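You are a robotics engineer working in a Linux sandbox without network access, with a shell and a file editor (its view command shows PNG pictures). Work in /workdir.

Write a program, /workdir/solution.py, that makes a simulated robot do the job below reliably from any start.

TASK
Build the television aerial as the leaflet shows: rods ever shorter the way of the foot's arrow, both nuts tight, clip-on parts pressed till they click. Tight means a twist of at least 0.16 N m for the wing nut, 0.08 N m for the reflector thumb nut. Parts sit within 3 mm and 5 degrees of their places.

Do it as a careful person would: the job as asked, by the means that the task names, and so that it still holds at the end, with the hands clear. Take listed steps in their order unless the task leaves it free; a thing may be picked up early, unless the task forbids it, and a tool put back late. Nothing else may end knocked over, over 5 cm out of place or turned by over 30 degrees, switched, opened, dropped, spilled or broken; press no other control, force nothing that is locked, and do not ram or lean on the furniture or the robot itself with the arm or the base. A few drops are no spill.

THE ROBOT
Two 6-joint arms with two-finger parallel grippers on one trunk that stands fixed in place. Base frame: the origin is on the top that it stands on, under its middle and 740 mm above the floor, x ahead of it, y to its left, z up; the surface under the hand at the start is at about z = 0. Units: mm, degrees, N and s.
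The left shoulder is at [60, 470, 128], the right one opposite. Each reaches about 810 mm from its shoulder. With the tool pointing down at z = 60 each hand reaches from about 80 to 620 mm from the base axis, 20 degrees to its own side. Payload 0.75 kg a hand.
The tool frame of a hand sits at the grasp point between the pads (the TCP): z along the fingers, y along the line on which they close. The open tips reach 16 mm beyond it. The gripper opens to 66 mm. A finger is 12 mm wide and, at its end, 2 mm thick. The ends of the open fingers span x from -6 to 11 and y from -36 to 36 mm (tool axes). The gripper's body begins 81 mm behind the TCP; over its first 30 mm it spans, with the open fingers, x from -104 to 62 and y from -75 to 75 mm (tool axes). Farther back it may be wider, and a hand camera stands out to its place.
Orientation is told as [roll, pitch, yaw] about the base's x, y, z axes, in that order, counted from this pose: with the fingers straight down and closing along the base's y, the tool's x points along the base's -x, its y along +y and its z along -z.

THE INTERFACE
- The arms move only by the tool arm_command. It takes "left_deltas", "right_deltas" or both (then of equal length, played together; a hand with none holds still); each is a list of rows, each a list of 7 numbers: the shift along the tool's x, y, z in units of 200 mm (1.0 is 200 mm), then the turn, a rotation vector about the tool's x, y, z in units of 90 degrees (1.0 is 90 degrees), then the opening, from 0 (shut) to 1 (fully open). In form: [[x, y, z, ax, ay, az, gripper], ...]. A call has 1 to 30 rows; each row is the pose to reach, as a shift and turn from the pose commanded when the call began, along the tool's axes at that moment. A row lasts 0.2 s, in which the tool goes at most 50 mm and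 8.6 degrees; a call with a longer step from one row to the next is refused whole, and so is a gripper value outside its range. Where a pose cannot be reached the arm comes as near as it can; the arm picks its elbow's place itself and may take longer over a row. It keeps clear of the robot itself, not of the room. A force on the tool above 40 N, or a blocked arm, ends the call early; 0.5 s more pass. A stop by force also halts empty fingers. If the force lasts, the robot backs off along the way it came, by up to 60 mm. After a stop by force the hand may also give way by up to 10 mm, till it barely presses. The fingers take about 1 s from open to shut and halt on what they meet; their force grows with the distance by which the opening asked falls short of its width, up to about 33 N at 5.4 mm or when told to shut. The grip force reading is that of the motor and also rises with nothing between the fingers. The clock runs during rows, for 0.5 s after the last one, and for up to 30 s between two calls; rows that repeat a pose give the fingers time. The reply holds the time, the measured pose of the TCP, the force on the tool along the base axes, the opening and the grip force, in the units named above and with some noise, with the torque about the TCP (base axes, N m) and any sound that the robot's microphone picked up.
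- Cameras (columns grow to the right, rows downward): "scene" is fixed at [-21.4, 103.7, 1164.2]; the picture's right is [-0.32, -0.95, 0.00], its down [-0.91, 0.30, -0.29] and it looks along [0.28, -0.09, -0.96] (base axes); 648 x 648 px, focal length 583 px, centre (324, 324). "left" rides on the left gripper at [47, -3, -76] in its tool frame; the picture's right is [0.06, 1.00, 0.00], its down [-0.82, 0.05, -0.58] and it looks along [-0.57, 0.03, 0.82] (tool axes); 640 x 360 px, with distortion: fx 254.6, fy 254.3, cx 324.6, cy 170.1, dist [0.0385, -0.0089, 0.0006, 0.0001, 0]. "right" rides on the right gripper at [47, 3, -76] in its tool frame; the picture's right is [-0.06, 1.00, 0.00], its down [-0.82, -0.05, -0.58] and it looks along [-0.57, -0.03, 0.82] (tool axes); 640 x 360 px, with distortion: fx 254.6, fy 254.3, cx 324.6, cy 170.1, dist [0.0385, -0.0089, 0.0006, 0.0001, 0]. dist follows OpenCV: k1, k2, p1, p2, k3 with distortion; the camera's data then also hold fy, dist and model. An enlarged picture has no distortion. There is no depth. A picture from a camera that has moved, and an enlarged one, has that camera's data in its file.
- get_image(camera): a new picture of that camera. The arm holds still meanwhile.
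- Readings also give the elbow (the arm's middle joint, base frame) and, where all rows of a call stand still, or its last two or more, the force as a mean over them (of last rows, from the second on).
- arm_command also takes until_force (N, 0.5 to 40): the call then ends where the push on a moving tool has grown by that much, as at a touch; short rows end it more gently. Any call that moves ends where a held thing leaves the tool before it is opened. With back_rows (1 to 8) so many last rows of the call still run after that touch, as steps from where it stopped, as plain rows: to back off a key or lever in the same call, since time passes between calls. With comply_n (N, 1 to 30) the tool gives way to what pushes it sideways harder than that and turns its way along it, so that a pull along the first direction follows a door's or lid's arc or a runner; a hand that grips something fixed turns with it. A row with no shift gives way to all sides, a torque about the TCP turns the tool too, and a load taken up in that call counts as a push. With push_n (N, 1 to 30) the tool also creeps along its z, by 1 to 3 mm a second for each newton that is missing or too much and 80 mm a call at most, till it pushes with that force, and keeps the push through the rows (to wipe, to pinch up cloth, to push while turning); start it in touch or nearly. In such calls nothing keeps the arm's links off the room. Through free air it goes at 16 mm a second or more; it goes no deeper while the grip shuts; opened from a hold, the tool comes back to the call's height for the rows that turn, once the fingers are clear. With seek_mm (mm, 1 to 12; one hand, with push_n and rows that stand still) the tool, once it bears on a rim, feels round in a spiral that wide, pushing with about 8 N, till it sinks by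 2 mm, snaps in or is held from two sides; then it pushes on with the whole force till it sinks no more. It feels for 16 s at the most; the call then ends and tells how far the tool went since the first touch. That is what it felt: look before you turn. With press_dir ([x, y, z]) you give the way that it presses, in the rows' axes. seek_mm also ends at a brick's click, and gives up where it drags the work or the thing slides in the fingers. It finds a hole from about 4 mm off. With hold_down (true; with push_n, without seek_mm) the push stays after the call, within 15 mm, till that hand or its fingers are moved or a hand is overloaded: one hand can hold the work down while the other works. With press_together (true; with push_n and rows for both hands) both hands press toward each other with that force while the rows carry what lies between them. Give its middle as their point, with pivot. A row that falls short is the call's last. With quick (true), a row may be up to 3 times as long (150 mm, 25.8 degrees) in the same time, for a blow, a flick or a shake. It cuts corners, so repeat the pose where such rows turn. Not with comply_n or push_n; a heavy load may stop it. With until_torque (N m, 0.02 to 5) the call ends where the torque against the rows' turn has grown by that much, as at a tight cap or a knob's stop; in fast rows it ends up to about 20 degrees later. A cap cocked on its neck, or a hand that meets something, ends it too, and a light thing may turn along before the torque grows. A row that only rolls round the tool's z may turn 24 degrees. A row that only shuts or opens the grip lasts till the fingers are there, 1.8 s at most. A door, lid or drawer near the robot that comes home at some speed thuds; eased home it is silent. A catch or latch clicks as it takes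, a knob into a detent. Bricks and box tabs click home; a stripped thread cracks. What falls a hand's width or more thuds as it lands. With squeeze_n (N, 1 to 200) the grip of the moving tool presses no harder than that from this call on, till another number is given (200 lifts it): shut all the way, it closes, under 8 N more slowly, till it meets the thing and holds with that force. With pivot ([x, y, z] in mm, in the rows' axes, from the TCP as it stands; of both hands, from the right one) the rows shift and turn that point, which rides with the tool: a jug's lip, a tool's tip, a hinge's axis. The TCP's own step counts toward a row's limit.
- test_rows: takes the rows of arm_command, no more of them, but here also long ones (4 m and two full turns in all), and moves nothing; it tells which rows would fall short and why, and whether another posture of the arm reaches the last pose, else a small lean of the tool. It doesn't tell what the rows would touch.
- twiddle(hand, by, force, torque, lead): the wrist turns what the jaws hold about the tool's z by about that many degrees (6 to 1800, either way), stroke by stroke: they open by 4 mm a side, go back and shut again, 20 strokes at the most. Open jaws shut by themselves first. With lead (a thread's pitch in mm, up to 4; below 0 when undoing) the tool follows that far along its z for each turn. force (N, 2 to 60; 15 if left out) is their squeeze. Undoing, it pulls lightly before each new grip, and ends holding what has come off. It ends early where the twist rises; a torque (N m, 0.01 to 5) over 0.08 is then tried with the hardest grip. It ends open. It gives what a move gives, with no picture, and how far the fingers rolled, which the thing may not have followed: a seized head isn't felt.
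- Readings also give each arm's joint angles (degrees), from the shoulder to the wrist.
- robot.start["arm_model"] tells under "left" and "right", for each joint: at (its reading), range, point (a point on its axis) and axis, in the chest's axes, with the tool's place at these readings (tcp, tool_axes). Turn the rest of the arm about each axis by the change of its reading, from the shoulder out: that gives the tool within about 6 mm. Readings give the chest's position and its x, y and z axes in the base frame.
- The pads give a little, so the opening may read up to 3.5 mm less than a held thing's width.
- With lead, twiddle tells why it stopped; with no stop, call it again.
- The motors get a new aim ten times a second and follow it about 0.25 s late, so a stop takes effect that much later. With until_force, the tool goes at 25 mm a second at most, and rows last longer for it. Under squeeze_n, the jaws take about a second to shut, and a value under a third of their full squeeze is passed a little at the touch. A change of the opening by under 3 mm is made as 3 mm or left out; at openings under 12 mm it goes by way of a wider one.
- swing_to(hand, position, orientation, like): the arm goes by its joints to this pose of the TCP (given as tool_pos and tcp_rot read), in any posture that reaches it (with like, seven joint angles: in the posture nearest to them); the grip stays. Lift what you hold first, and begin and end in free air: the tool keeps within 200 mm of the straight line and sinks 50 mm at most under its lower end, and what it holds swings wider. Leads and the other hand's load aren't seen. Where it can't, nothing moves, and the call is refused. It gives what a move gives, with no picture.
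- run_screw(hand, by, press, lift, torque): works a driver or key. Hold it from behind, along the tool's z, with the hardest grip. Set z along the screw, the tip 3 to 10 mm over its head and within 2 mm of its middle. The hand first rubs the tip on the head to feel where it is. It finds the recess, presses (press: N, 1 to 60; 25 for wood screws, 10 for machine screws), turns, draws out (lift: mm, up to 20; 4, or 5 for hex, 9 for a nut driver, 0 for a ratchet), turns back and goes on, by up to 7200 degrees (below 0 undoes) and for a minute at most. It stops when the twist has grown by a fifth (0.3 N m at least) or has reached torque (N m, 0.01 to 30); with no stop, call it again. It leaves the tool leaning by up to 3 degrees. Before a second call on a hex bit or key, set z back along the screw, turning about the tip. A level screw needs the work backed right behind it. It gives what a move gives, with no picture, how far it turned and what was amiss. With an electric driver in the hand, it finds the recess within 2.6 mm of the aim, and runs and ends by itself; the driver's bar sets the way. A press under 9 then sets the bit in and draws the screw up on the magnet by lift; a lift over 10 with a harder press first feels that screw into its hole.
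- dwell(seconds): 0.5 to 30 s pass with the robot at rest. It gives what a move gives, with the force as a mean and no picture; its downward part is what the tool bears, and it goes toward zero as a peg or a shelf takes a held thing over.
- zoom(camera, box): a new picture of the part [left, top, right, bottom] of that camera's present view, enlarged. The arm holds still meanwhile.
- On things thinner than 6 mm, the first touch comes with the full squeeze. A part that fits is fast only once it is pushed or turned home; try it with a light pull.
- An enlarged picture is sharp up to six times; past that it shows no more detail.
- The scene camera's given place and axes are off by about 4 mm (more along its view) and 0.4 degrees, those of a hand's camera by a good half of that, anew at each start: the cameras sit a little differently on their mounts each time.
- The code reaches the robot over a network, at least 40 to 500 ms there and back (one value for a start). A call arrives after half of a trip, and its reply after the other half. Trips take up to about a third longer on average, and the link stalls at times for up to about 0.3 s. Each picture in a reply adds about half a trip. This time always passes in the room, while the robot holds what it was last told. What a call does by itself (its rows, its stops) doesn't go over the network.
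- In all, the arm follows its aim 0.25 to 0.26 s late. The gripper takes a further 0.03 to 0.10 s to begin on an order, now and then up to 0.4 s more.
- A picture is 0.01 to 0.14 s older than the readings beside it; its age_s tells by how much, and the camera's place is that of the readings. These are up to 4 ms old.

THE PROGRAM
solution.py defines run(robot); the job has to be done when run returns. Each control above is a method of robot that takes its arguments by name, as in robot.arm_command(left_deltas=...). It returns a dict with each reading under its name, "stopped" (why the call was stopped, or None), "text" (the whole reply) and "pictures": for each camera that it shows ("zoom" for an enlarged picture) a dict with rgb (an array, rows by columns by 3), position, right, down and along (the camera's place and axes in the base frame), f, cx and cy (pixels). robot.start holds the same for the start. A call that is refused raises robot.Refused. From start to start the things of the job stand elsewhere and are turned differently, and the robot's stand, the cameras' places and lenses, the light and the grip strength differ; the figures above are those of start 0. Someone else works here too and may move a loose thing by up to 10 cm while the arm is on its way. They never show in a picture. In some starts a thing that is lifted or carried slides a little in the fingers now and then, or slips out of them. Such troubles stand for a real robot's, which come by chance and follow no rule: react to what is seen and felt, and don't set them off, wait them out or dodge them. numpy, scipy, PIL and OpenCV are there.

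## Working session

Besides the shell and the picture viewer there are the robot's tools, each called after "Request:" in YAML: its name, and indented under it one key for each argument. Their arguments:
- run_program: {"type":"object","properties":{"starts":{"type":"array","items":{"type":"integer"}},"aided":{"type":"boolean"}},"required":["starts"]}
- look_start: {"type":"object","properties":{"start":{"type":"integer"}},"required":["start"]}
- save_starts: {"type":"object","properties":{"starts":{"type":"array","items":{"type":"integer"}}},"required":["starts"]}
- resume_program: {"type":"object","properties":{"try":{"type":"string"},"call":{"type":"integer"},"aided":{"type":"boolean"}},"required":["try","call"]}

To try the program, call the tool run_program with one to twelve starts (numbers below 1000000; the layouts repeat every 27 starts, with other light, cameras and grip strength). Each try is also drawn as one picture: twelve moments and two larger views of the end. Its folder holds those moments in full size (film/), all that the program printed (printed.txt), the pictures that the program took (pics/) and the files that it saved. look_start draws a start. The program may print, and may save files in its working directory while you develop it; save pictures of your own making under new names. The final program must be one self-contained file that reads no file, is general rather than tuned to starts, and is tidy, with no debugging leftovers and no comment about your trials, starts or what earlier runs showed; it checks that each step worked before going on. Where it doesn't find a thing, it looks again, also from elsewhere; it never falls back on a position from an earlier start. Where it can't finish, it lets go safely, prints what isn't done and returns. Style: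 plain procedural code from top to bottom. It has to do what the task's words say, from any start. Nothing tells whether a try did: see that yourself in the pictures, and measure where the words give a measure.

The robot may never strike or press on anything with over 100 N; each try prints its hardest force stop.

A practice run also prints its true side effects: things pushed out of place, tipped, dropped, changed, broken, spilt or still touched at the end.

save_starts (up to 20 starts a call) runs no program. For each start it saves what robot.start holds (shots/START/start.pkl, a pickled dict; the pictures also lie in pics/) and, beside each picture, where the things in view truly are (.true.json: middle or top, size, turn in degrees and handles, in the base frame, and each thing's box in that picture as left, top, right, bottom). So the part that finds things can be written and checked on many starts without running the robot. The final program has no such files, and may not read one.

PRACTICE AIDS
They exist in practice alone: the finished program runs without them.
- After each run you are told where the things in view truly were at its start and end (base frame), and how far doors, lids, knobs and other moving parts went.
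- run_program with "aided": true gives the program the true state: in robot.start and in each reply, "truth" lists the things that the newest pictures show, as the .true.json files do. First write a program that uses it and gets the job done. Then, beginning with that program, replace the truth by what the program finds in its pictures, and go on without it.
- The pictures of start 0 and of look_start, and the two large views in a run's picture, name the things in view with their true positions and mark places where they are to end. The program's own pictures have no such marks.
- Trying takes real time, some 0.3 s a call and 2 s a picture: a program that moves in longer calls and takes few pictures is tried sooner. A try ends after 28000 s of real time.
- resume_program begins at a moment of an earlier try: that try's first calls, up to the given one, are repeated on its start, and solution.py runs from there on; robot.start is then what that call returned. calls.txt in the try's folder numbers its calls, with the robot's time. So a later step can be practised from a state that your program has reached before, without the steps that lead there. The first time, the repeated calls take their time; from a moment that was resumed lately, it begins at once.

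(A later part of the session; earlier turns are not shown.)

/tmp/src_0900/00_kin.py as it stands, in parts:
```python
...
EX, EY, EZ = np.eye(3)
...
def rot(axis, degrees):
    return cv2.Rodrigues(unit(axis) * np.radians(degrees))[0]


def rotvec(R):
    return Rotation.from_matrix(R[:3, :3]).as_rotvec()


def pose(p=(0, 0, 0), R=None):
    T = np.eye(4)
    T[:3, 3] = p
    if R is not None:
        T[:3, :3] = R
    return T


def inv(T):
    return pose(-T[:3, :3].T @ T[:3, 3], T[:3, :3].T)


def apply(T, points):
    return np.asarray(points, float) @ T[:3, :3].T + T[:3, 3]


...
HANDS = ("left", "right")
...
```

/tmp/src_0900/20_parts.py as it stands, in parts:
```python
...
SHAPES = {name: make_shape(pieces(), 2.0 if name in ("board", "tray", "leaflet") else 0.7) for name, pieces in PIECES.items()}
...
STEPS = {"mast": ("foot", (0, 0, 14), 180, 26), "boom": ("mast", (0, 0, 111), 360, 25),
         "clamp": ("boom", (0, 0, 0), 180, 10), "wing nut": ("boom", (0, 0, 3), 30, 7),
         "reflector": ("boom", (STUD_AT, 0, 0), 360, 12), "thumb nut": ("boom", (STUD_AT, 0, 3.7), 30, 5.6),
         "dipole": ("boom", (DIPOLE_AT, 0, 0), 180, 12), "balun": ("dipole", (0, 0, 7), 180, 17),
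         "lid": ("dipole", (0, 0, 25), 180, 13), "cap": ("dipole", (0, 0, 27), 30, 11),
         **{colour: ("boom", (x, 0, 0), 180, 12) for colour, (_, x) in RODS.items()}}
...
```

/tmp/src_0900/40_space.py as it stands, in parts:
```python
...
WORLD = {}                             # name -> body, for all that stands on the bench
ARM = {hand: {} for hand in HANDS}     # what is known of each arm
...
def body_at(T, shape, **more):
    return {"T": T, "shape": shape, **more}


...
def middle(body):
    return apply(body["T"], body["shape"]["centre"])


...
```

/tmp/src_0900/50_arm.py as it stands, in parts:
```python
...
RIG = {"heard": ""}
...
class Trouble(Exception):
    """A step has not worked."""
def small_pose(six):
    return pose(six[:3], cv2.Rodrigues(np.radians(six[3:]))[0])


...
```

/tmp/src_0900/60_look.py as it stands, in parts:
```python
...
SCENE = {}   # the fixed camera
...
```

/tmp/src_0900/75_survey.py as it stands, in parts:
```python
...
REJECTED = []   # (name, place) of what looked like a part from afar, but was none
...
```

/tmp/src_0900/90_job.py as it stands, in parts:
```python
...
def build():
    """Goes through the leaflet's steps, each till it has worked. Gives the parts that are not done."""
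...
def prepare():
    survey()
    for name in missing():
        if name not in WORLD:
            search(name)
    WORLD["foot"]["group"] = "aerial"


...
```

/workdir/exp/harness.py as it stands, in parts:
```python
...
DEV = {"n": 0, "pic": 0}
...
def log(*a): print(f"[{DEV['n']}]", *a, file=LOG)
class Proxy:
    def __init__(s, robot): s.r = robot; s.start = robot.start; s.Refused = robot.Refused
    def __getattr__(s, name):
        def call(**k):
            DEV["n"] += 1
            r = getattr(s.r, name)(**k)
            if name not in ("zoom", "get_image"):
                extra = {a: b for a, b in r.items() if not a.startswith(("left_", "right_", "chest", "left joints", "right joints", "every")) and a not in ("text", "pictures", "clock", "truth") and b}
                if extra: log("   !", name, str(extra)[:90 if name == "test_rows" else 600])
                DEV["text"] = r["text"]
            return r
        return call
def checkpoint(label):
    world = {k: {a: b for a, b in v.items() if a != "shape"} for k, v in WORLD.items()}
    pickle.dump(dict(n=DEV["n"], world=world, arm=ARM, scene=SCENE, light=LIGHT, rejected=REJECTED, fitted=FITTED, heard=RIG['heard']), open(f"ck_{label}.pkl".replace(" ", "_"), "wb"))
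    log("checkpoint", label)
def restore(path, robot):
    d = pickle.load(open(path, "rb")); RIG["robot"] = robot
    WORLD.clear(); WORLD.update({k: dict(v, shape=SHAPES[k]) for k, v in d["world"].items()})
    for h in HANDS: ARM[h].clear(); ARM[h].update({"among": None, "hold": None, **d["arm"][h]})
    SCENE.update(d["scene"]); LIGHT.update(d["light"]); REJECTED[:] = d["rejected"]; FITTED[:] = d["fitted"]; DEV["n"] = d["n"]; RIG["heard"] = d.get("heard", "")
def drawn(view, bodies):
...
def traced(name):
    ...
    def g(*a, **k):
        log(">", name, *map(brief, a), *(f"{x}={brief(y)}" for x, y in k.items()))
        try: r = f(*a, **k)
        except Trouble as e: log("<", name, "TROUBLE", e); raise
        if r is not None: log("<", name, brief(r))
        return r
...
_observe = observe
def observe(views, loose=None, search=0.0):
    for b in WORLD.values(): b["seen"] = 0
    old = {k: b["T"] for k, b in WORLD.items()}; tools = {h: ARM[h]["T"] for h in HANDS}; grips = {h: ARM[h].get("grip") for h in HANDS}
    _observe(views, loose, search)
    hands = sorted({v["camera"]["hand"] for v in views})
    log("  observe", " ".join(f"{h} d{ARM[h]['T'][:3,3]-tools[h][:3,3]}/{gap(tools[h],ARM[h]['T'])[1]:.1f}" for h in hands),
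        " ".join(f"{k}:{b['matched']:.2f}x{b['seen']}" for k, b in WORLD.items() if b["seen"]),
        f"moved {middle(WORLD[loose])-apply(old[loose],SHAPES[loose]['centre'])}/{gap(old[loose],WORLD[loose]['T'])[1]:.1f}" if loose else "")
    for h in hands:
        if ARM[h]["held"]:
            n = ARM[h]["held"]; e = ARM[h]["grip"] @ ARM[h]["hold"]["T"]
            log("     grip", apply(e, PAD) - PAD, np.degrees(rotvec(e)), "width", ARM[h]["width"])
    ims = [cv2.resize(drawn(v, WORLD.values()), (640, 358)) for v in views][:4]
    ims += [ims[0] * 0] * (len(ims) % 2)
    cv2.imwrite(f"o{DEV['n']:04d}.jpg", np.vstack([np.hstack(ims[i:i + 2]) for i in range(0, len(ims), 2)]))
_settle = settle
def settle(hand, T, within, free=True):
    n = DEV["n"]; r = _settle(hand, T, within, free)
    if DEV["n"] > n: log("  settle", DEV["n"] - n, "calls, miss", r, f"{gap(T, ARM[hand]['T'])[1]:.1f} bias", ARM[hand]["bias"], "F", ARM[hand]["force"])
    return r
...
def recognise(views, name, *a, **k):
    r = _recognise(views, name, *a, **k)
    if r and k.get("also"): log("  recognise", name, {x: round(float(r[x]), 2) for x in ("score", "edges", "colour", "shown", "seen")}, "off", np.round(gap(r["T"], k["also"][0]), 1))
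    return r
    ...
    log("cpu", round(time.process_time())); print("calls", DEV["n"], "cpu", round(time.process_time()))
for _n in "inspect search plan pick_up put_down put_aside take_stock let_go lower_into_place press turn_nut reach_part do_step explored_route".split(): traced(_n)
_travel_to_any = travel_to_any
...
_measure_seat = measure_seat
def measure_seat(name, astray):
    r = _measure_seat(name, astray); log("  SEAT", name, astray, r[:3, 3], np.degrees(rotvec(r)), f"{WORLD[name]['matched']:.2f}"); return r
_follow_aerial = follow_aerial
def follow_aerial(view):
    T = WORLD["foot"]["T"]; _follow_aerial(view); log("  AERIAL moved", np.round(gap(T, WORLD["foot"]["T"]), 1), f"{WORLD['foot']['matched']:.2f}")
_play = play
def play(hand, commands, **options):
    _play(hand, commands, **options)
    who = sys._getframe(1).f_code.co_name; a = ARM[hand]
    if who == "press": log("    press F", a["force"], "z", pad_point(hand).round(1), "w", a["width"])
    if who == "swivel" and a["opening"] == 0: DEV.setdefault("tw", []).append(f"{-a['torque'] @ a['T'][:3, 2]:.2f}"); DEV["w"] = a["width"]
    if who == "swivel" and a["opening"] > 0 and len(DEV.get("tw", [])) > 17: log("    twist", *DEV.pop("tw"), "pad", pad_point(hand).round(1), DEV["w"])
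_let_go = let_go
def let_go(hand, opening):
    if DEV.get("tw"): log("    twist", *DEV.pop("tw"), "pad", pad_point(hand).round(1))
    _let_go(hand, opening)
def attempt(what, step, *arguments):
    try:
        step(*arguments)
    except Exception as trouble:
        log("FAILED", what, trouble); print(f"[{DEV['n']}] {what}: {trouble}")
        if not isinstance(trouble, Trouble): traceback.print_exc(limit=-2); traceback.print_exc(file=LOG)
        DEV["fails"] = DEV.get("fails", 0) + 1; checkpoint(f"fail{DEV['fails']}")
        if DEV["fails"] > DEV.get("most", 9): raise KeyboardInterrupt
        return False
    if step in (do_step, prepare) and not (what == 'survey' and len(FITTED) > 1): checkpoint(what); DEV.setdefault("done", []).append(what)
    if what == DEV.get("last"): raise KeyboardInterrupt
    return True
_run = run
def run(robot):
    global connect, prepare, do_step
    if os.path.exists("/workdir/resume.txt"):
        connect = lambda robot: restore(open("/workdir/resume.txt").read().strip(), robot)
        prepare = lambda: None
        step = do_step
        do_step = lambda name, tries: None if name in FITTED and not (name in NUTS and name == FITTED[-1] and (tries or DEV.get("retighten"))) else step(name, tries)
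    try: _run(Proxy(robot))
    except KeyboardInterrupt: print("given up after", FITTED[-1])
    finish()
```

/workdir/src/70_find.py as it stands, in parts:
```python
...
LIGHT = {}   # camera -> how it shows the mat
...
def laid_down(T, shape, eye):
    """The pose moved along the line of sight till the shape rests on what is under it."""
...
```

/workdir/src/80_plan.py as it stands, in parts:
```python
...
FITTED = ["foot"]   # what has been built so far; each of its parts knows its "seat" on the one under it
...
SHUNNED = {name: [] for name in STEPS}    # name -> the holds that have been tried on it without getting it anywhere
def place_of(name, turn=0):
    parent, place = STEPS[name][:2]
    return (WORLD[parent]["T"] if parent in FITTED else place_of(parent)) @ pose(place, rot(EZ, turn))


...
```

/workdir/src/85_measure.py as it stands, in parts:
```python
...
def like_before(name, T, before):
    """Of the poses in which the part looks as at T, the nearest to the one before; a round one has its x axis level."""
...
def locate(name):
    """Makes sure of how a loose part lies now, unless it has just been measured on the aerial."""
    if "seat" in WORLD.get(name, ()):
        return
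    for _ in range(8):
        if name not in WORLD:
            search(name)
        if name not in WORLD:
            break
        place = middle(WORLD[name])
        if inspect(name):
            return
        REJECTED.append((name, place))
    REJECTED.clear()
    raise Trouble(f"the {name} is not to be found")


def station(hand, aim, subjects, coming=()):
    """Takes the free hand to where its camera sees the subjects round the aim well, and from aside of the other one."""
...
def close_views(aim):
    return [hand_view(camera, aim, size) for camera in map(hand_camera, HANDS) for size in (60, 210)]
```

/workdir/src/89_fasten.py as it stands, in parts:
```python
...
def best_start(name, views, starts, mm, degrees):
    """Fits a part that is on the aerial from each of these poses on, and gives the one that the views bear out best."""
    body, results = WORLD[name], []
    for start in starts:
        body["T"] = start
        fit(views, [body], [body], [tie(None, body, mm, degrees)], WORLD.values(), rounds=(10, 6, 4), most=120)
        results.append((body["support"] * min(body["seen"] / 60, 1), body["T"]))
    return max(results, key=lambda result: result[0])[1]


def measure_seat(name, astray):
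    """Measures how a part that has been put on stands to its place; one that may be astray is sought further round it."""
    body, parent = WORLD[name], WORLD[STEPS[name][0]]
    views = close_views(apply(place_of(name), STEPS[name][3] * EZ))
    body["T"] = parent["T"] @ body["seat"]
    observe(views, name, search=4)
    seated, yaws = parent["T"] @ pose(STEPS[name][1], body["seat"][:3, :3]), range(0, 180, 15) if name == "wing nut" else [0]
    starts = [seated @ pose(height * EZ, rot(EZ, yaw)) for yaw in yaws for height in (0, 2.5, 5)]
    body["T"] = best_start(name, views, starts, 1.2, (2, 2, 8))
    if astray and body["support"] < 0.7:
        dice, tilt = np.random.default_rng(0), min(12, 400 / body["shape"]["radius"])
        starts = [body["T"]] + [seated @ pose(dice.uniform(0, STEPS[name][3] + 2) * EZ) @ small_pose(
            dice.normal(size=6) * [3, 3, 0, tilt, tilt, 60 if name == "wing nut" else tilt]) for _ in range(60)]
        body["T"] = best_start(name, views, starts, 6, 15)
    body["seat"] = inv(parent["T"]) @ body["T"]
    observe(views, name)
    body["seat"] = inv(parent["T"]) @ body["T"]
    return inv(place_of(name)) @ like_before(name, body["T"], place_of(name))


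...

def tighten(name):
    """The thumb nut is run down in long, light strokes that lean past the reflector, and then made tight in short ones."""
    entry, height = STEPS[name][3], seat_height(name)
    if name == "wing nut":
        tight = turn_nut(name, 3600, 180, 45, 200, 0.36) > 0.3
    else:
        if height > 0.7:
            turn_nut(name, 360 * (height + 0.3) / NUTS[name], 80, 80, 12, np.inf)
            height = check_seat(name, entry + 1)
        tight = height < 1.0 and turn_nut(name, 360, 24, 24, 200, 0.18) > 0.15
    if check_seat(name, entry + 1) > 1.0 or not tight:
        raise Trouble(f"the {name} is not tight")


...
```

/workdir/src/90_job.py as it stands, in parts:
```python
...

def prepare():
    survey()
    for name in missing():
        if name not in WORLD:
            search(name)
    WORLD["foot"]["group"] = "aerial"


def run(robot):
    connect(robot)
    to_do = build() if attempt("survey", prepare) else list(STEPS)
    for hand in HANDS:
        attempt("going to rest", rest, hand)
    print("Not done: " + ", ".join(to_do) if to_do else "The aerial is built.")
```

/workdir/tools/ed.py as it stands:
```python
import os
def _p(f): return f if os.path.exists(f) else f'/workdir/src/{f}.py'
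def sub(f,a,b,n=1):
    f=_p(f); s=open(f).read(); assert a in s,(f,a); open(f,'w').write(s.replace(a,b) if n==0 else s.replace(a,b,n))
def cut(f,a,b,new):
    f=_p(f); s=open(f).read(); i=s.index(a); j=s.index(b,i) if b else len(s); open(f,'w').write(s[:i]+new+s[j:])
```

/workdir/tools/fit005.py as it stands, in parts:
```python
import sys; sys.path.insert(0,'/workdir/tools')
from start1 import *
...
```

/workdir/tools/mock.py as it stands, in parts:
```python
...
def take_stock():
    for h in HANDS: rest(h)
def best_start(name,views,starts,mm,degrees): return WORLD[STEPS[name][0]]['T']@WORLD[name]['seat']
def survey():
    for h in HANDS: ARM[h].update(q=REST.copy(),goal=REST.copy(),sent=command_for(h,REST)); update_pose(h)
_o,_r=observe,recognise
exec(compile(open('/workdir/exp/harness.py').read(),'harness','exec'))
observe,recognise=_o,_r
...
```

```bash
cd /workdir && python - <<'EOF' || exit 1
import sys,json; sys.path.insert(0,'/workdir/tools')
from ed import *
sub('85_measure','''    REJECTED.clear()
    raise Trouble(f"the {name} is not to be found")
''','''    REJECTED.clear()
    if not found_on_aerial(name):
        raise Trouble(f"the {name} is not to be found")
''')
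cut('89_fasten','def measure_seat(','def tighten(','''def measure_seat(name, astray):
    """Measures how a part that has been put on stands to its place; one that may be astray is sought further round it."""
    body, parent = WORLD[name], WORLD[STEPS[name][0]]
    views = close_views(apply(place_of(name), STEPS[name][3] * EZ))
    body["T"] = parent["T"] @ body["seat"]
    observe(views, name, search=4)
    seated, yaws = parent["T"] @ pose(STEPS[name][1], body["seat"][:3, :3]), range(0, 180, 15) if name == "wing nut" else [0]
    starts = [body["T"]] + [seated @ pose(height * EZ, rot(EZ, yaw)) for yaw in yaws for height in (0, 2.5, 5)]
    body["T"] = best_start(name, views, starts, 1.2, (2, 2, 8))
    if astray and body["support"] < 0.7:
        dice, tilt = np.random.default_rng(len(POOR_EYES)), min(12, 400 / body["shape"]["radius"])
        starts = [body["T"]] + [seated @ pose((x, 0, 1)) for x in range(-36, 37, 2)]
        starts += [seated @ pose(dice.uniform(0, STEPS[name][3] + 2) * EZ) @ small_pose(
            dice.normal(size=6) * [3, 3, 0, tilt, tilt, 60 if name == "wing nut" else tilt]) for _ in range(60)]
        body["T"] = best_start(name, views, starts, 6, 15)
    body["seat"] = inv(parent["T"]) @ body["T"]
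    observe(views, name)
    body["seat"] = inv(parent["T"]) @ body["T"]
    return inv(place_of(name)) @ like_before(name, body["T"], place_of(name))


def look_again_at(name):
    for hand in HANDS:
        station(hand, apply(place_of(name), STEPS[name][3] * EZ), [WORLD[name], WORLD[STEPS[name][0]]])
    return measure_seat(name, True)


def found_on_aerial(name):
    """Looks for a lost part round its place on the aerial."""
    if STEPS[name][0] not in FITTED:
        return False
    WORLD[name] = body_at(place_of(name), SHAPES[name], seat=pose(STEPS[name][1]))
    FITTED.append(name)
    try:
        look_again_at(name)
    finally:
        FITTED.remove(name)
        body = WORLD.pop(name)
    if body["support"] > 0.55:
        WORLD[name] = body
    return name in WORLD


def sits_well(name, error, highest):
    body, askew = WORLD[name], np.degrees(np.linalg.norm(rotvec(error)[:2 if STEPS[name][2] < 180 else 3]))
    return body["support"] > 0.55 and np.hypot(*error[:2, 3]) < 2.4 and error[2, 3] < highest and askew < 4 + 50 / body["shape"]["radius"]


def check_seat(name, highest):
    """Gives how high a part sits over its place. If that is too high, or it is askew or gone, it counts as loose again."""
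    body, seat = WORLD[name], WORLD[name]["seat"]
    error = measure_seat(name, False)
    if not sits_well(name, error, highest):
        body["seat"] = seat
        take_stock()
        error = look_again_at(name)
    if sits_well(name, error, highest):
        return error[2, 3]
    FITTED.remove(name)
    if body["support"] <= 0.55:
        WORLD[name] = body_at(laid_down(body["T"], body["shape"], middle(body) + EZ), body["shape"])
    raise Trouble(f"the {name} does not sit in its place")


''')
sub('89_fasten','''        results.append((body["support"] * min(body["seen"] / 60, 1), body["T"]))
    return max(results, key=lambda result: result[0])[1]
''','''        results.append(dict(body))
    body.update(max(results, key=lambda result: result["support"] * min(result["seen"] / 60, 1)))
''')
sub('89_fasten','and gives the one that the views bear out best','and keeps the one that the views bear out best')
sub('89_fasten','body["T"] = best_start(','best_start(',0)
sub('90_job','''def prepare():
    survey()''','''def prepare():
    WORLD.clear()
    survey()''')
sub('90_job','''build() if attempt("survey", prepare) else''','''build() if any(attempt("survey", prepare) for _ in range(3)) else''')
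# ---- harness
h='/workdir/exp/harness.py'
sub(h,'''            r = getattr(s.r, name)(**k)
''','''            try: r = getattr(s.r, name)(**k)
            except s.Refused as x: keep(("reply", DEV["n"], name, None)); log("   ! refused", name, str(x)[:150]); raise
            keep(("reply", DEV["n"], name, {a: b for a, b in r.items() if a not in ("pictures", "text")}))
''')
sub(h,'''class Proxy:''','''TAPE = open("tape.pkl", "wb")
def keep(x): pickle.dump(x, TAPE); TAPE.flush()
def state():
    return dict(n=DEV["n"], world={k: {a: b for a, b in v.items() if a != "shape"} for k, v in WORLD.items()}, arm=ARM, scene={"T": SCENE["T"]},
                light=LIGHT, rejected=REJECTED, fitted=FITTED, heard=RIG['heard'], poor=POOR_EYES, shunned=SHUNNED)
_zoom, _make_view = zoom, make_view
def zoom(camera, box): r = _zoom(camera, box); r["call"] = DEV["n"]; return r
def make_view(picture, camera): return dict(_make_view(picture, camera), call=picture.get("call"))
class Proxy:''')
cut(h,'def checkpoint(','def restore(','''def checkpoint(label):
    pickle.dump(dict(state(), scene=SCENE), open(f"ck_{label}.pkl".replace(" ", "_"), "wb"))
    log("checkpoint", label)
''')
sub(h,'''RIG["heard"] = d.get("heard", "")''','''RIG["heard"] = d.get("heard", ""); POOR_EYES[:] = d.get("poor", [])''')
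sub(h,'''        log(">", name, *map(brief, a)''','''        if name in ("inspect", "search", "plan", "take_stock", "reach_part", "do_step"): keep(("enter", DEV["n"], name, a, state()))
        log(">", name, *map(brief, a)''')
sub(h,'''    _observe(views, loose, search)
''','''    keep(("observe", DEV["n"], [(v.get("call"), {a: v["camera"][a] for a in ("T", "hand", "q")}) for v in views], loose, search, state()))
    DEV["tried"] = []; weakest = _observe(views, loose, search)
''')
sub(h,'''    log("  observe", ''','''    log("  observe", f"Q{weakest:.2f}", "/".join(DEV["tried"]) if len(DEV["tried"]) > 1 else "", ''')
sub(h,'''f"{k}:{b['matched']:.2f}x{b['seen']}" for k, b in WORLD.items() if b["seen"])''','''f"{k}:{b['support']:.2f}x{b['seen']}" for k, b in WORLD.items() if b["seen"] and (k == loose or k in FITTED and len(hands) == 2 or any(k == ARM[h]["held"] for h in hands)))''')
sub(h,'''np.vstack([np.hstack(ims[i:i + 2]) for i in range(0, len(ims), 2)]))
''','''np.vstack([np.hstack(ims[i:i + 2]) for i in range(0, len(ims), 2)]))
    return weakest
_supports = supports
def supports(*a): r = _supports(*a); DEV["tried"].append(f"{100 * min(r):.0f}"); return r
''')
sub(h,'''("score", "edges", "colour", "shown", "seen")''','''("score", "support", "colour", "shown")''')
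sub(h,'''f"{WORLD[name]['matched']:.2f}"); return r''','''f"{WORLD[name]['support']:.2f}"); return r''')
sub(h,'explored_route".split()','explored_route found_on_aerial".split()')
EOF
cat tools/mock.py
```

```text
"""mock.py N[:seed] ...: kinematic run of the whole job on a surveyed world (seed: scatter some parts)"""
import sys, os, glob, json, pickle, time
os.environ["OMP_NUM_THREADS"]="1"
DIMS=json.load(open('/workdir/dims.json'))
def P(n,v): return DIMS.get(n,v)
os.makedirs('/tmp/mock',exist_ok=True); os.chdir('/tmp/mock')
for f in sorted(glob.glob('/workdir/src/*.py')): exec(compile(open(f).read(),f,'exec'))
class Fake:
    Refused=KeyError
    def __init__(s): s.start=pickle.load(open('/workdir/shots/1/start.pkl','rb'))
HITS={}
def play(hand, commands, **o):
    a=ARM[hand]; who=sys._getframe(2).f_code.co_name; DEV['n']+=1+len(commands)//30
    if who in('follow','swivel'):
        qs=sys._getframe(2).f_locals['postures']; path=[a['q']]
        for q in qs: path+=list(joint_line(hand,path[-1],q,12))
        top=[f.name for f in __import__('traceback').extract_stack()]
        for q in path[1::1 if who=='follow' else 3]:
            mine=arm_at(hand,q); things={n:b for n,b in WORLD.items() if n!=a['held']}
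            things.update({f'fix{i}':b for i,b in enumerate(fixtures()) if b['shape'] is not ARM_BASE}); things.update({f'other{i}':b for i,b in enumerate(others_arm(hand))})
            close=a['among'] and ('turn_nut' in top or 'lower_into_place' in top or 'put_down' in top or 'pick_up' in top or 'press_home' in top)
            if clearance(mine[:5] if close else mine,list(things.values()),0)<-1.5:
                for n,b in things.items():
                    c=clearance(mine[:5] if close else mine,[b],0)
                    if c<-1.7 and not('turn_nut' in top and 'nut' in n) and not('press_home' in top and n==FITTED[-1]):
                        k=(hand,a['held'],n,[t for t in top if t in('pick_up','put_down','let_go','station','face','turn_nut','lower_into_place','bring_to_place','rest','press_home')][-1:][0]); HITS[k]=min(HITS.get(k,0),round(float(c),1))
        a['q']=a['goal']
    a['sent']=commands[-1]
    a['width']=a['opening'] or (14 if 'turn_nut' in [f.name for f in __import__('traceback').extract_stack()] else a['hold']['width']-1.5)
    update_pose(hand)
    if who=='press' and 'snap' not in RIG['heard']: RIG['heard']+='snap'
    if who=='swivel': a['torque']=-a['T'][:3,2]*(0.5 if seat_height(FITTED[-1])<0.01 and a['opening']==0 else 0)
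def observe(views,loose=None,search=0):
    for b in WORLD.values(): b.update(matched=1,seen=0)
def hand_view(camera,aim=None,size=None): DEV['n']+=1; return dict(camera=camera)
def recognise(views,name,spots,known,reach=10,also=()): return dict(score=1,T=also[0])
def best_twin(views,body,known): return body['T']
def guard_allows(hand,T,back): return clearance(finger_bodies(T,30)+[body_at(T,PALM)],robot_stands(),15)>=15
def regain_command(hand): ARM[hand]['known']=True
def take_stock():
    for h in HANDS: rest(h)
def best_start(name,views,starts,mm,degrees): return WORLD[STEPS[name][0]]['T']@WORLD[name]['seat']
def survey():
    for h in HANDS: ARM[h].update(q=REST.copy(),goal=REST.copy(),sent=command_for(h,REST)); update_pose(h)
_o,_r=observe,recognise
exec(compile(open('/workdir/exp/harness.py').read(),'harness','exec'))
observe,recognise=_o,_r
def checkpoint(l): pass
def offset(name,turn): return _offset(name,turn)
settle=_settle
def scatter(seed):
    dice=np.random.default_rng(seed); by=WORLD['board']['T'][1,3]
    for name in dice.choice(list(STEPS),4,replace=False):
        rests=[r for r,_ in LOOKS[name][2]]; 
        for _ in range(300):
            R=rot(EZ,dice.uniform(0,360))@(rests[0] if dice.random()<.6 or name=='reflector' else rests[dice.integers(len(rests))])
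            at=np.array([dice.uniform(130,490),dice.uniform(-480,480)+by-30,0]) if dice.random()<.5 else middle(WORLD[name])+dice.uniform(-100,100,3)*[1,1,0]
            T=pose(at-R@SHAPES[name]['centre'],R); T[2,3]+=support_height(at[None])[0]-lowest(body_at(T,SHAPES[name]))
            if clearance([body_at(shifted(T,.8*EZ),SHAPES[name])],standing(name)+fixtures(),1)>0 and clearance([body_at(T,SHAPES[name])],standing(name,'board','tray')+fixtures(),3)>2.9 and at[0]<505:
                WORLD[name]['T']=T; log('scattered',name,middle(WORLD[name]),R[2]); break
def load_world(n):
    WORLD.clear(); FITTED[:]=['foot']; HITS.clear(); connect(Fake())
    for v in SHUNNED.values(): v.clear()
    cks=sorted(f for f in glob.glob('/workdir/runs/0*/ck_survey.pkl') if int(f.split('start')[1].split('/')[0])%27==n and int(f.split('/')[-2][:3])>=22)
    if cks:
        d=pickle.load(open(cks[-1],'rb')); W={k:v['T'] for k,v in d['world'].items()}; A={h:{k:d['arm'][h][k] for k in('model','mount')} for h in HANDS}
    else: W,A,_,_=pickle.load(open(f'/workdir/worlds/world{n}.pkl','rb'))
    for k,T in W.items(): WORLD[k]=body_at(T,SHAPES[k])
    for h in HANDS: ARM[h].update(A[h])
    for k in STEPS:
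        if k in WORLD and k in ('cap','thumb nut','wing nut','clamp','lid','balun'): WORLD[k]['T']=laid_down(WORLD[k]['T'],SHAPES[k],middle(WORLD[k])+EZ)
if __name__=='__main__':
  for arg in sys.argv[1:]:
    n,*seed=map(int,arg.split(':')); LOG=open(f'log{arg}.txt','w',buffering=1); DEV.clear(); DEV.update(n=0,most=3); t=time.time()
    print('---',arg,flush=True); load_world(n)
    if seed and seed[0]: scatter(seed[0])
    elif seed: WORLD['boom']['T']=WORLD['boom']['T']@pose(-7.5*EZ,rot(EX,180))@pose(7.5*EZ)
    try:
        survey(); WORLD['foot']['group']='aerial'; build()
        for h in HANDS: rest(h)
    except KeyboardInterrupt: print('given up after',FITTED[-1])
    text=open(f'log{arg}.txt').read()
    print(f"calls {DEV['n']} cpu {time.time()-t:.0f} picks {text.count('> pick_up')} aside {[l.split()[3] for l in text.splitlines() if '> put_aside' in l]} nowhere {[l.split()[2] for l in text.splitlines() if 'NOWHERE' in l]} explored {text.count('< explored_route [')} hits {HITS}",flush=True)
```

```bash
cd /workdir && ls && wc -l src/* && cat tools/mk.sh && cat tools/mock.py
```

```text
cal005.pkl
dims.json
exp
pics
runs
shots
solution.py
src
start0
tools
worlds
   125 src/00_kin.py
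    99 src/10_solids.py
   159 src/20_parts.py
   233 src/30_vision.py
    93 src/40_space.py
   331 src/50_arm.py
   109 src/60_look.py
   325 src/70_find.py
   149 src/75_survey.py
   269 src/80_plan.py
   236 src/85_measure.py
   195 src/88_handle.py
   243 src/89_fasten.py
    78 src/90_job.py
  2644 total
#!/bin/bash
# mk.sh args...: mock runs on two cores
cd /workdir; rm -f /tmp/mock/out_*; printf '%s\n' "$@" | xargs -P 2 -I{} sh -c 'python tools/mock.py {} > /tmp/mock/out_{} 2>&1'; for a in "$@"; do cut -c1-330 /tmp/mock/out_$a; done
"""mock.py N[:seed] ...: kinematic run of the whole job on a surveyed world (seed: scatter some parts)"""
import sys, os, glob, json, pickle, time
os.environ["OMP_NUM_THREADS"]="1"
DIMS=json.load(open('/workdir/dims.json'))
def P(n,v): return DIMS.get(n,v)
os.makedirs('/tmp/mock',exist_ok=True); os.chdir('/tmp/mock')
for f in sorted(glob.glob('/workdir/src/*.py')): exec(compile(open(f).read(),f,'exec'))
class Fake:
    Refused=KeyError
    def __init__(s): s.start=pickle.load(open('/workdir/shots/1/start.pkl','rb'))
HITS={}
def play(hand, commands, **o):
    a=ARM[hand]; who=sys._getframe(2).f_code.co_name; DEV['n']+=1+len(commands)//30
    if who in('follow','swivel'):
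        qs=sys._getframe(2).f_locals['postures']; path=[a['q']]
        for q in qs: path+=list(joint_line(hand,path[-1],q,12))
        top=[f.name for f in __import__('traceback').extract_stack()]
        for q in path[1::1 if who=='follow' else 3]:
            mine=arm_at(hand,q); things={n:b for n,b in WORLD.items() if n!=a['held']}
            things.update({f'fix{i}':b for i,b in enumerate(fixtures()) if b['shape'] is not ARM_BASE}); things.update({f'other{i}':b for i,b in enumerate(others_arm(hand))})
            close=a['among'] and ('turn_nut' in top or 'lower_into_place' in top or 'put_down' in top or 'pick_up' in top or 'press_home' in top)
            if clearance(mine[:5] if close else mine,list(things.values()),0)<-1.5:
                for n,b in things.items():
                    c=clearance(mine[:5] if close else mine,[b],0)
                    if c<-1.7 and not('turn_nut' in top and 'nut' in n) and not('press_home' in top and n==FITTED[-1]):
                        k=(hand,a['held'],n,[t for t in top if t in('pick_up','put_down','let_go','station','face','turn_nut','lower_into_place','bring_to_place','rest','press_home')][-1:][0]); HITS[k]=min(HITS.get(k,0),round(float(c),1))
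        a['q']=a['goal']
    a['sent']=commands[-1]
    a['width']=a['opening'] or (14 if 'turn_nut' in [f.name for f in __import__('traceback').extract_stack()] else a['hold']['width']-1.5)
    update_pose(hand)
    if who=='press' and 'snap' not in RIG['heard']: RIG['heard']+='snap'
    if who=='swivel': a['torque']=-a['T'][:3,2]*(0.5 if seat_height(FITTED[-1])<0.01 and a['opening']==0 else 0)
def observe(views,loose=None,search=0):
    for b in WORLD.values(): b.update(matched=1,seen=0)
def hand_view(camera,aim=None,size=None): DEV['n']+=1; return dict(camera=camera)
def recognise(views,name,spots,known,reach=10,also=()): return dict(score=1,T=also[0])
def best_twin(views,body,known): return body['T']
def guard_allows(hand,T,back): return clearance(finger_bodies(T,30)+[body_at(T,PALM)],robot_stands(),15)>=15
def regain_command(hand): ARM[hand]['known']=True
def take_stock():
    for h in HANDS: rest(h)
def best_start(name,views,starts,mm,degrees): return WORLD[STEPS[name][0]]['T']@WORLD[name]['seat']
def survey():
    for h in HANDS: ARM[h].update(q=REST.copy(),goal=REST.copy(),sent=command_for(h,REST)); update_pose(h)
_o,_r=observe,recognise
exec(compile(open('/workdir/exp/harness.py').read(),'harness','exec'))
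observe,recognise=_o,_r
def checkpoint(l): pass
def offset(name,turn): return _offset(name,turn)
settle=_settle
def scatter(seed):
    dice=np.random.default_rng(seed); by=WORLD['board']['T'][1,3]
    for name in dice.choice(list(STEPS),4,replace=False):
        rests=[r for r,_ in LOOKS[name][2]]; 
        for _ in range(300):
            R=rot(EZ,dice.uniform(0,360))@(rests[0] if dice.random()<.6 or name=='reflector' else rests[dice.integers(len(rests))])
            at=np.array([dice.uniform(130,490),dice.uniform(-480,480)+by-30,0]) if dice.random()<.5 else middle(WORLD[name])+dice.uniform(-100,100,3)*[1,1,0]
            T=pose(at-R@SHAPES[name]['centre'],R); T[2,3]+=support_height(at[None])[0]-lowest(body_at(T,SHAPES[name]))
            if clearance([body_at(shifted(T,.8*EZ),SHAPES[name])],standing(name)+fixtures(),1)>0 and clearance([body_at(T,SHAPES[name])],standing(name,'board','tray')+fixtures(),3)>2.9 and at[0]<505:
                WORLD[name]['T']=T; log('scattered',name,middle(WORLD[name]),R[2]); break
def load_world(n):
    WORLD.clear(); FITTED[:]=['foot']; HITS.clear(); connect(Fake())
    for v in SHUNNED.values(): v.clear()
    cks=sorted(f for f in glob.glob('/workdir/runs/0*/ck_survey.pkl') if int(f.split('start')[1].split('/')[0])%27==n and int(f.split('/')[-2][:3])>=22)
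    if cks:
        d=pickle.load(open(cks[-1],'rb')); W={k:v['T'] for k,v in d['world'].items()}; A={h:{k:d['arm'][h][k] for k in('model','mount')} for h in HANDS}
    else: W,A,_,_=pickle.load(open(f'/workdir/worlds/world{n}.pkl','rb'))
    for k,T in W.items(): WORLD[k]=body_at(T,SHAPES[k])
    for h in HANDS: ARM[h].update(A[h])
    for k in STEPS:
        if k in WORLD and k in ('cap','thumb nut','wing nut','clamp','lid','balun'): WORLD[k]['T']=laid_down(WORLD[k]['T'],SHAPES[k],middle(WORLD[k])+EZ)
if __name__=='__main__':
  for arg in sys.argv[1:]:
    n,*seed=map(int,arg.split(':')); LOG=open(f'log{arg}.txt','w',buffering=1); DEV.clear(); DEV.update(n=0,most=3); t=time.time()
    print('---',arg,flush=True); load_world(n)
    if seed and seed[0]: scatter(seed[0])
    elif seed: WORLD['boom']['T']=WORLD['boom']['T']@pose(-7.5*EZ,rot(EX,180))@pose(7.5*EZ)
    try:
        survey(); WORLD['foot']['group']='aerial'; build()
        for h in HANDS: rest(h)
    except KeyboardInterrupt: print('given up after',FITTED[-1])
    text=open(f'log{arg}.txt').read()
    print(f"calls {DEV['n']} cpu {time.time()-t:.0f} picks {text.count('> pick_up')} aside {[l.split()[3] for l in text.splitlines() if '> put_aside' in l]} nowhere {[l.split()[2] for l in text.splitlines() if 'NOWHERE' in l]} explored {text.count('< explored_route [')} hits {HITS}",flush=True)
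```

```bash
cd /workdir && cat exp/harness.py exp/x1.py
```

```text
# ================= development harness (not part of the final program)
import pickle, time, traceback, os, json, sys, functools
np.set_printoptions(precision=2, suppress=True, linewidth=200)
DEV = {"n": 0, "pic": 0}
LOG = open("log.txt", "w", buffering=1)
def log(*a): print(f"[{DEV['n']}]", *a, file=LOG)
TAPE = open("tape.pkl", "wb")
def keep(x): pickle.dump(x, TAPE); TAPE.flush()
def state():
    return dict(n=DEV["n"], world={k: {a: b for a, b in v.items() if a != "shape"} for k, v in WORLD.items()}, arm=ARM, scene={"T": SCENE["T"]},
                light=LIGHT, rejected=REJECTED, fitted=FITTED, heard=RIG['heard'], poor=POOR_EYES, shunned=SHUNNED)
_zoom, _make_view = zoom, make_view
def zoom(camera, box): r = _zoom(camera, box); r["call"] = DEV["n"]; return r
def make_view(picture, camera): return dict(_make_view(picture, camera), call=picture.get("call"))
class Proxy:
    def __init__(s, robot): s.r = robot; s.start = robot.start; s.Refused = robot.Refused
    def __getattr__(s, name):
        def call(**k):
            DEV["n"] += 1
            try: r = getattr(s.r, name)(**k)
            except s.Refused as x: keep(("reply", DEV["n"], name, None)); log("   ! refused", name, str(x)[:150]); raise
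            keep(("reply", DEV["n"], name, {a: b for a, b in r.items() if a not in ("pictures", "text")}))
            if name not in ("zoom", "get_image"):
                extra = {a: b for a, b in r.items() if not a.startswith(("left_", "right_", "chest", "left joints", "right joints", "every")) and a not in ("text", "pictures", "clock", "truth") and b}
                if extra: log("   !", name, str(extra)[:90 if name == "test_rows" else 600])
                DEV["text"] = r["text"]
            return r
        return call
def checkpoint(label):
    pickle.dump(dict(state(), scene=SCENE), open(f"ck_{label}.pkl".replace(" ", "_"), "wb"))
    log("checkpoint", label)
def restore(path, robot):
    d = pickle.load(open(path, "rb")); RIG["robot"] = robot
    WORLD.clear(); WORLD.update({k: dict(v, shape=SHAPES[k]) for k, v in d["world"].items()})
    for h in HANDS: ARM[h].clear(); ARM[h].update({"among": None, "hold": None, **d["arm"][h]})
    SCENE.update(d["scene"]); LIGHT.update(d["light"]); REJECTED[:] = d["rejected"]; FITTED[:] = d["fitted"]; DEV["n"] = d["n"]; RIG["heard"] = d.get("heard", ""); POOR_EYES[:] = d.get("poor", [])
def drawn(view, bodies):
    im = (255 * (np.clip(view["image"][..., ::-1], 0, 255) / 255.) ** 0.7).astype(np.uint8).copy()
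    for b in bodies:
        if shows(view, b):
            for u, v in np.round(outline(view, b, list(WORLD.values()), 1200)[1]).astype(int): im[v, u] = (255, 0, 255)
    return im
def brief(v):
    if isinstance(v, np.ndarray) and v.shape == (4, 4): return f"T{v[:3,3].round(1)}"
    if isinstance(v, dict) and "last" in v: return f"leg({brief(v['from'])} -> {brief(v['to'])} last {v['last']})"
    if isinstance(v, dict) and "opening" in v:
        T = v["T"] @ v["hold"]["T"]
        return f"{v['hold']['hand']} w{v['hold']['width']}/{v['opening']:.0f} at {v['T'][:3,3].round()} lean {np.degrees(np.arccos(-T[2,2])):.0f} up {v['T'][2,2]:.1f} out {v['out'][2]:.0f} q{joint_room(joints_for(v['hold']['hand'], T)):.0f}"
    if isinstance(v, dict): return "{..}"
    if isinstance(v, (list, tuple)) and len(v) and isinstance(v[0], (dict, np.ndarray)): return f"[{len(v)}]"
    return str(np.round(v, 2) if isinstance(v, (float, np.ndarray)) else v)
def traced(name):
    f = globals()[name]
    def g(*a, **k):
        if name in ("inspect", "search", "plan", "take_stock", "reach_part", "do_step"): keep(("enter", DEV["n"], name, a, state()))
        log(">", name, *map(brief, a), *(f"{x}={brief(y)}" for x, y in k.items()))
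        try: r = f(*a, **k)
        except Trouble as e: log("<", name, "TROUBLE", e); raise
        if r is not None: log("<", name, brief(r))
        return r
    globals()[name] = g
_observe = observe
def observe(views, loose=None, search=0.0):
    for b in WORLD.values(): b["seen"] = 0
    old = {k: b["T"] for k, b in WORLD.items()}; tools = {h: ARM[h]["T"] for h in HANDS}; grips = {h: ARM[h].get("grip") for h in HANDS}
    keep(("observe", DEV["n"], [(v.get("call"), {a: v["camera"][a] for a in ("T", "hand", "q")}) for v in views], loose, search, state()))
    DEV["tried"] = []; weakest = _observe(views, loose, search)
    hands = sorted({v["camera"]["hand"] for v in views})
    log("  observe", f"Q{weakest:.2f}", "/".join(DEV["tried"]) if len(DEV["tried"]) > 1 else "", " ".join(f"{h} d{ARM[h]['T'][:3,3]-tools[h][:3,3]}/{gap(tools[h],ARM[h]['T'])[1]:.1f}" for h in hands),
        " ".join(f"{k}:{b['support']:.2f}x{b['seen']}" for k, b in WORLD.items() if b["seen"] and (k == loose or k in FITTED and len(hands) == 2 or any(k == ARM[h]["held"] for h in hands))),
        f"moved {middle(WORLD[loose])-apply(old[loose],SHAPES[loose]['centre'])}/{gap(old[loose],WORLD[loose]['T'])[1]:.1f}" if loose else "")
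    for h in hands:
        if ARM[h]["held"]:
            n = ARM[h]["held"]; e = ARM[h]["grip"] @ ARM[h]["hold"]["T"]
            log("     grip", apply(e, PAD) - PAD, np.degrees(rotvec(e)), "width", ARM[h]["width"])
    ims = [cv2.resize(drawn(v, WORLD.values()), (640, 358)) for v in views][:4]
    ims += [ims[0] * 0] * (len(ims) % 2)
    cv2.imwrite(f"o{DEV['n']:04d}.jpg", np.vstack([np.hstack(ims[i:i + 2]) for i in range(0, len(ims), 2)]))
    return weakest
_supports = supports
def supports(*a): r = _supports(*a); DEV["tried"].append(f"{100 * min(r):.0f}"); return r
_settle = settle
def settle(hand, T, within, free=True):
    n = DEV["n"]; r = _settle(hand, T, within, free)
    if DEV["n"] > n: log("  settle", DEV["n"] - n, "calls, miss", r, f"{gap(T, ARM[hand]['T'])[1]:.1f} bias", ARM[hand]["bias"], "F", ARM[hand]["force"])
    return r
_recognise = recognise
def recognise(views, name, *a, **k):
    r = _recognise(views, name, *a, **k)
    if r and k.get("also"): log("  recognise", name, {x: round(float(r[x]), 2) for x in ("score", "support", "colour", "shown")}, "off", np.round(gap(r["T"], k["also"][0]), 1))
    return r
_offset = offset
def offset(name, turn):
    r = _offset(name, turn); log("  offset", name, r[:3, 3], np.degrees(rotvec(r))); return r
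def finish():
    checkpoint("end")
    log("cpu", round(time.process_time())); print("calls", DEV["n"], "cpu", round(time.process_time()))
for _n in "inspect search plan pick_up put_down put_aside take_stock let_go lower_into_place press turn_nut reach_part do_step explored_route found_on_aerial".split(): traced(_n)
_travel_to_any = travel_to_any
def travel_to_any(hand, poses):
    r = _travel_to_any(hand, poses)
    if not r: log("  NOWHERE", sys._getframe(1).f_code.co_name, hand)
    return r
_measure_seat = measure_seat
def measure_seat(name, astray):
    r = _measure_seat(name, astray); log("  SEAT", name, astray, r[:3, 3], np.degrees(rotvec(r)), f"{WORLD[name]['support']:.2f}"); return r
_follow_aerial = follow_aerial
def follow_aerial(view):
    T = WORLD["foot"]["T"]; _follow_aerial(view); log("  AERIAL moved", np.round(gap(T, WORLD["foot"]["T"]), 1), f"{WORLD['foot']['matched']:.2f}")
_play = play
def play(hand, commands, **options):
    _play(hand, commands, **options)
    who = sys._getframe(1).f_code.co_name; a = ARM[hand]
    if who == "press": log("    press F", a["force"], "z", pad_point(hand).round(1), "w", a["width"])
    if who == "swivel" and a["opening"] == 0: DEV.setdefault("tw", []).append(f"{-a['torque'] @ a['T'][:3, 2]:.2f}"); DEV["w"] = a["width"]
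    if who == "swivel" and a["opening"] > 0 and len(DEV.get("tw", [])) > 17: log("    twist", *DEV.pop("tw"), "pad", pad_point(hand).round(1), DEV["w"])
_let_go = let_go
def let_go(hand, opening):
    if DEV.get("tw"): log("    twist", *DEV.pop("tw"), "pad", pad_point(hand).round(1))
    _let_go(hand, opening)
def attempt(what, step, *arguments):
    try:
        step(*arguments)
    except Exception as trouble:
        log("FAILED", what, trouble); print(f"[{DEV['n']}] {what}: {trouble}")
        if not isinstance(trouble, Trouble): traceback.print_exc(limit=-2); traceback.print_exc(file=LOG)
        DEV["fails"] = DEV.get("fails", 0) + 1; checkpoint(f"fail{DEV['fails']}")
        if DEV["fails"] > DEV.get("most", 9): raise KeyboardInterrupt
        return False
    if step in (do_step, prepare) and not (what == 'survey' and len(FITTED) > 1): checkpoint(what); DEV.setdefault("done", []).append(what)
    if what == DEV.get("last"): raise KeyboardInterrupt
    return True
_run = run
def run(robot):
    global connect, prepare, do_step
    if os.path.exists("/workdir/resume.txt"):
        connect = lambda robot: restore(open("/workdir/resume.txt").read().strip(), robot)
        prepare = lambda: None
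        step = do_step
        do_step = lambda name, tries: None if name in FITTED and not (name in NUTS and name == FITTED[-1] and (tries or DEV.get("retighten"))) else step(name, tries)
    try: _run(Proxy(robot))
    except KeyboardInterrupt: print("given up after", FITTED[-1])
    finish()
DEV["most"] = 8
```

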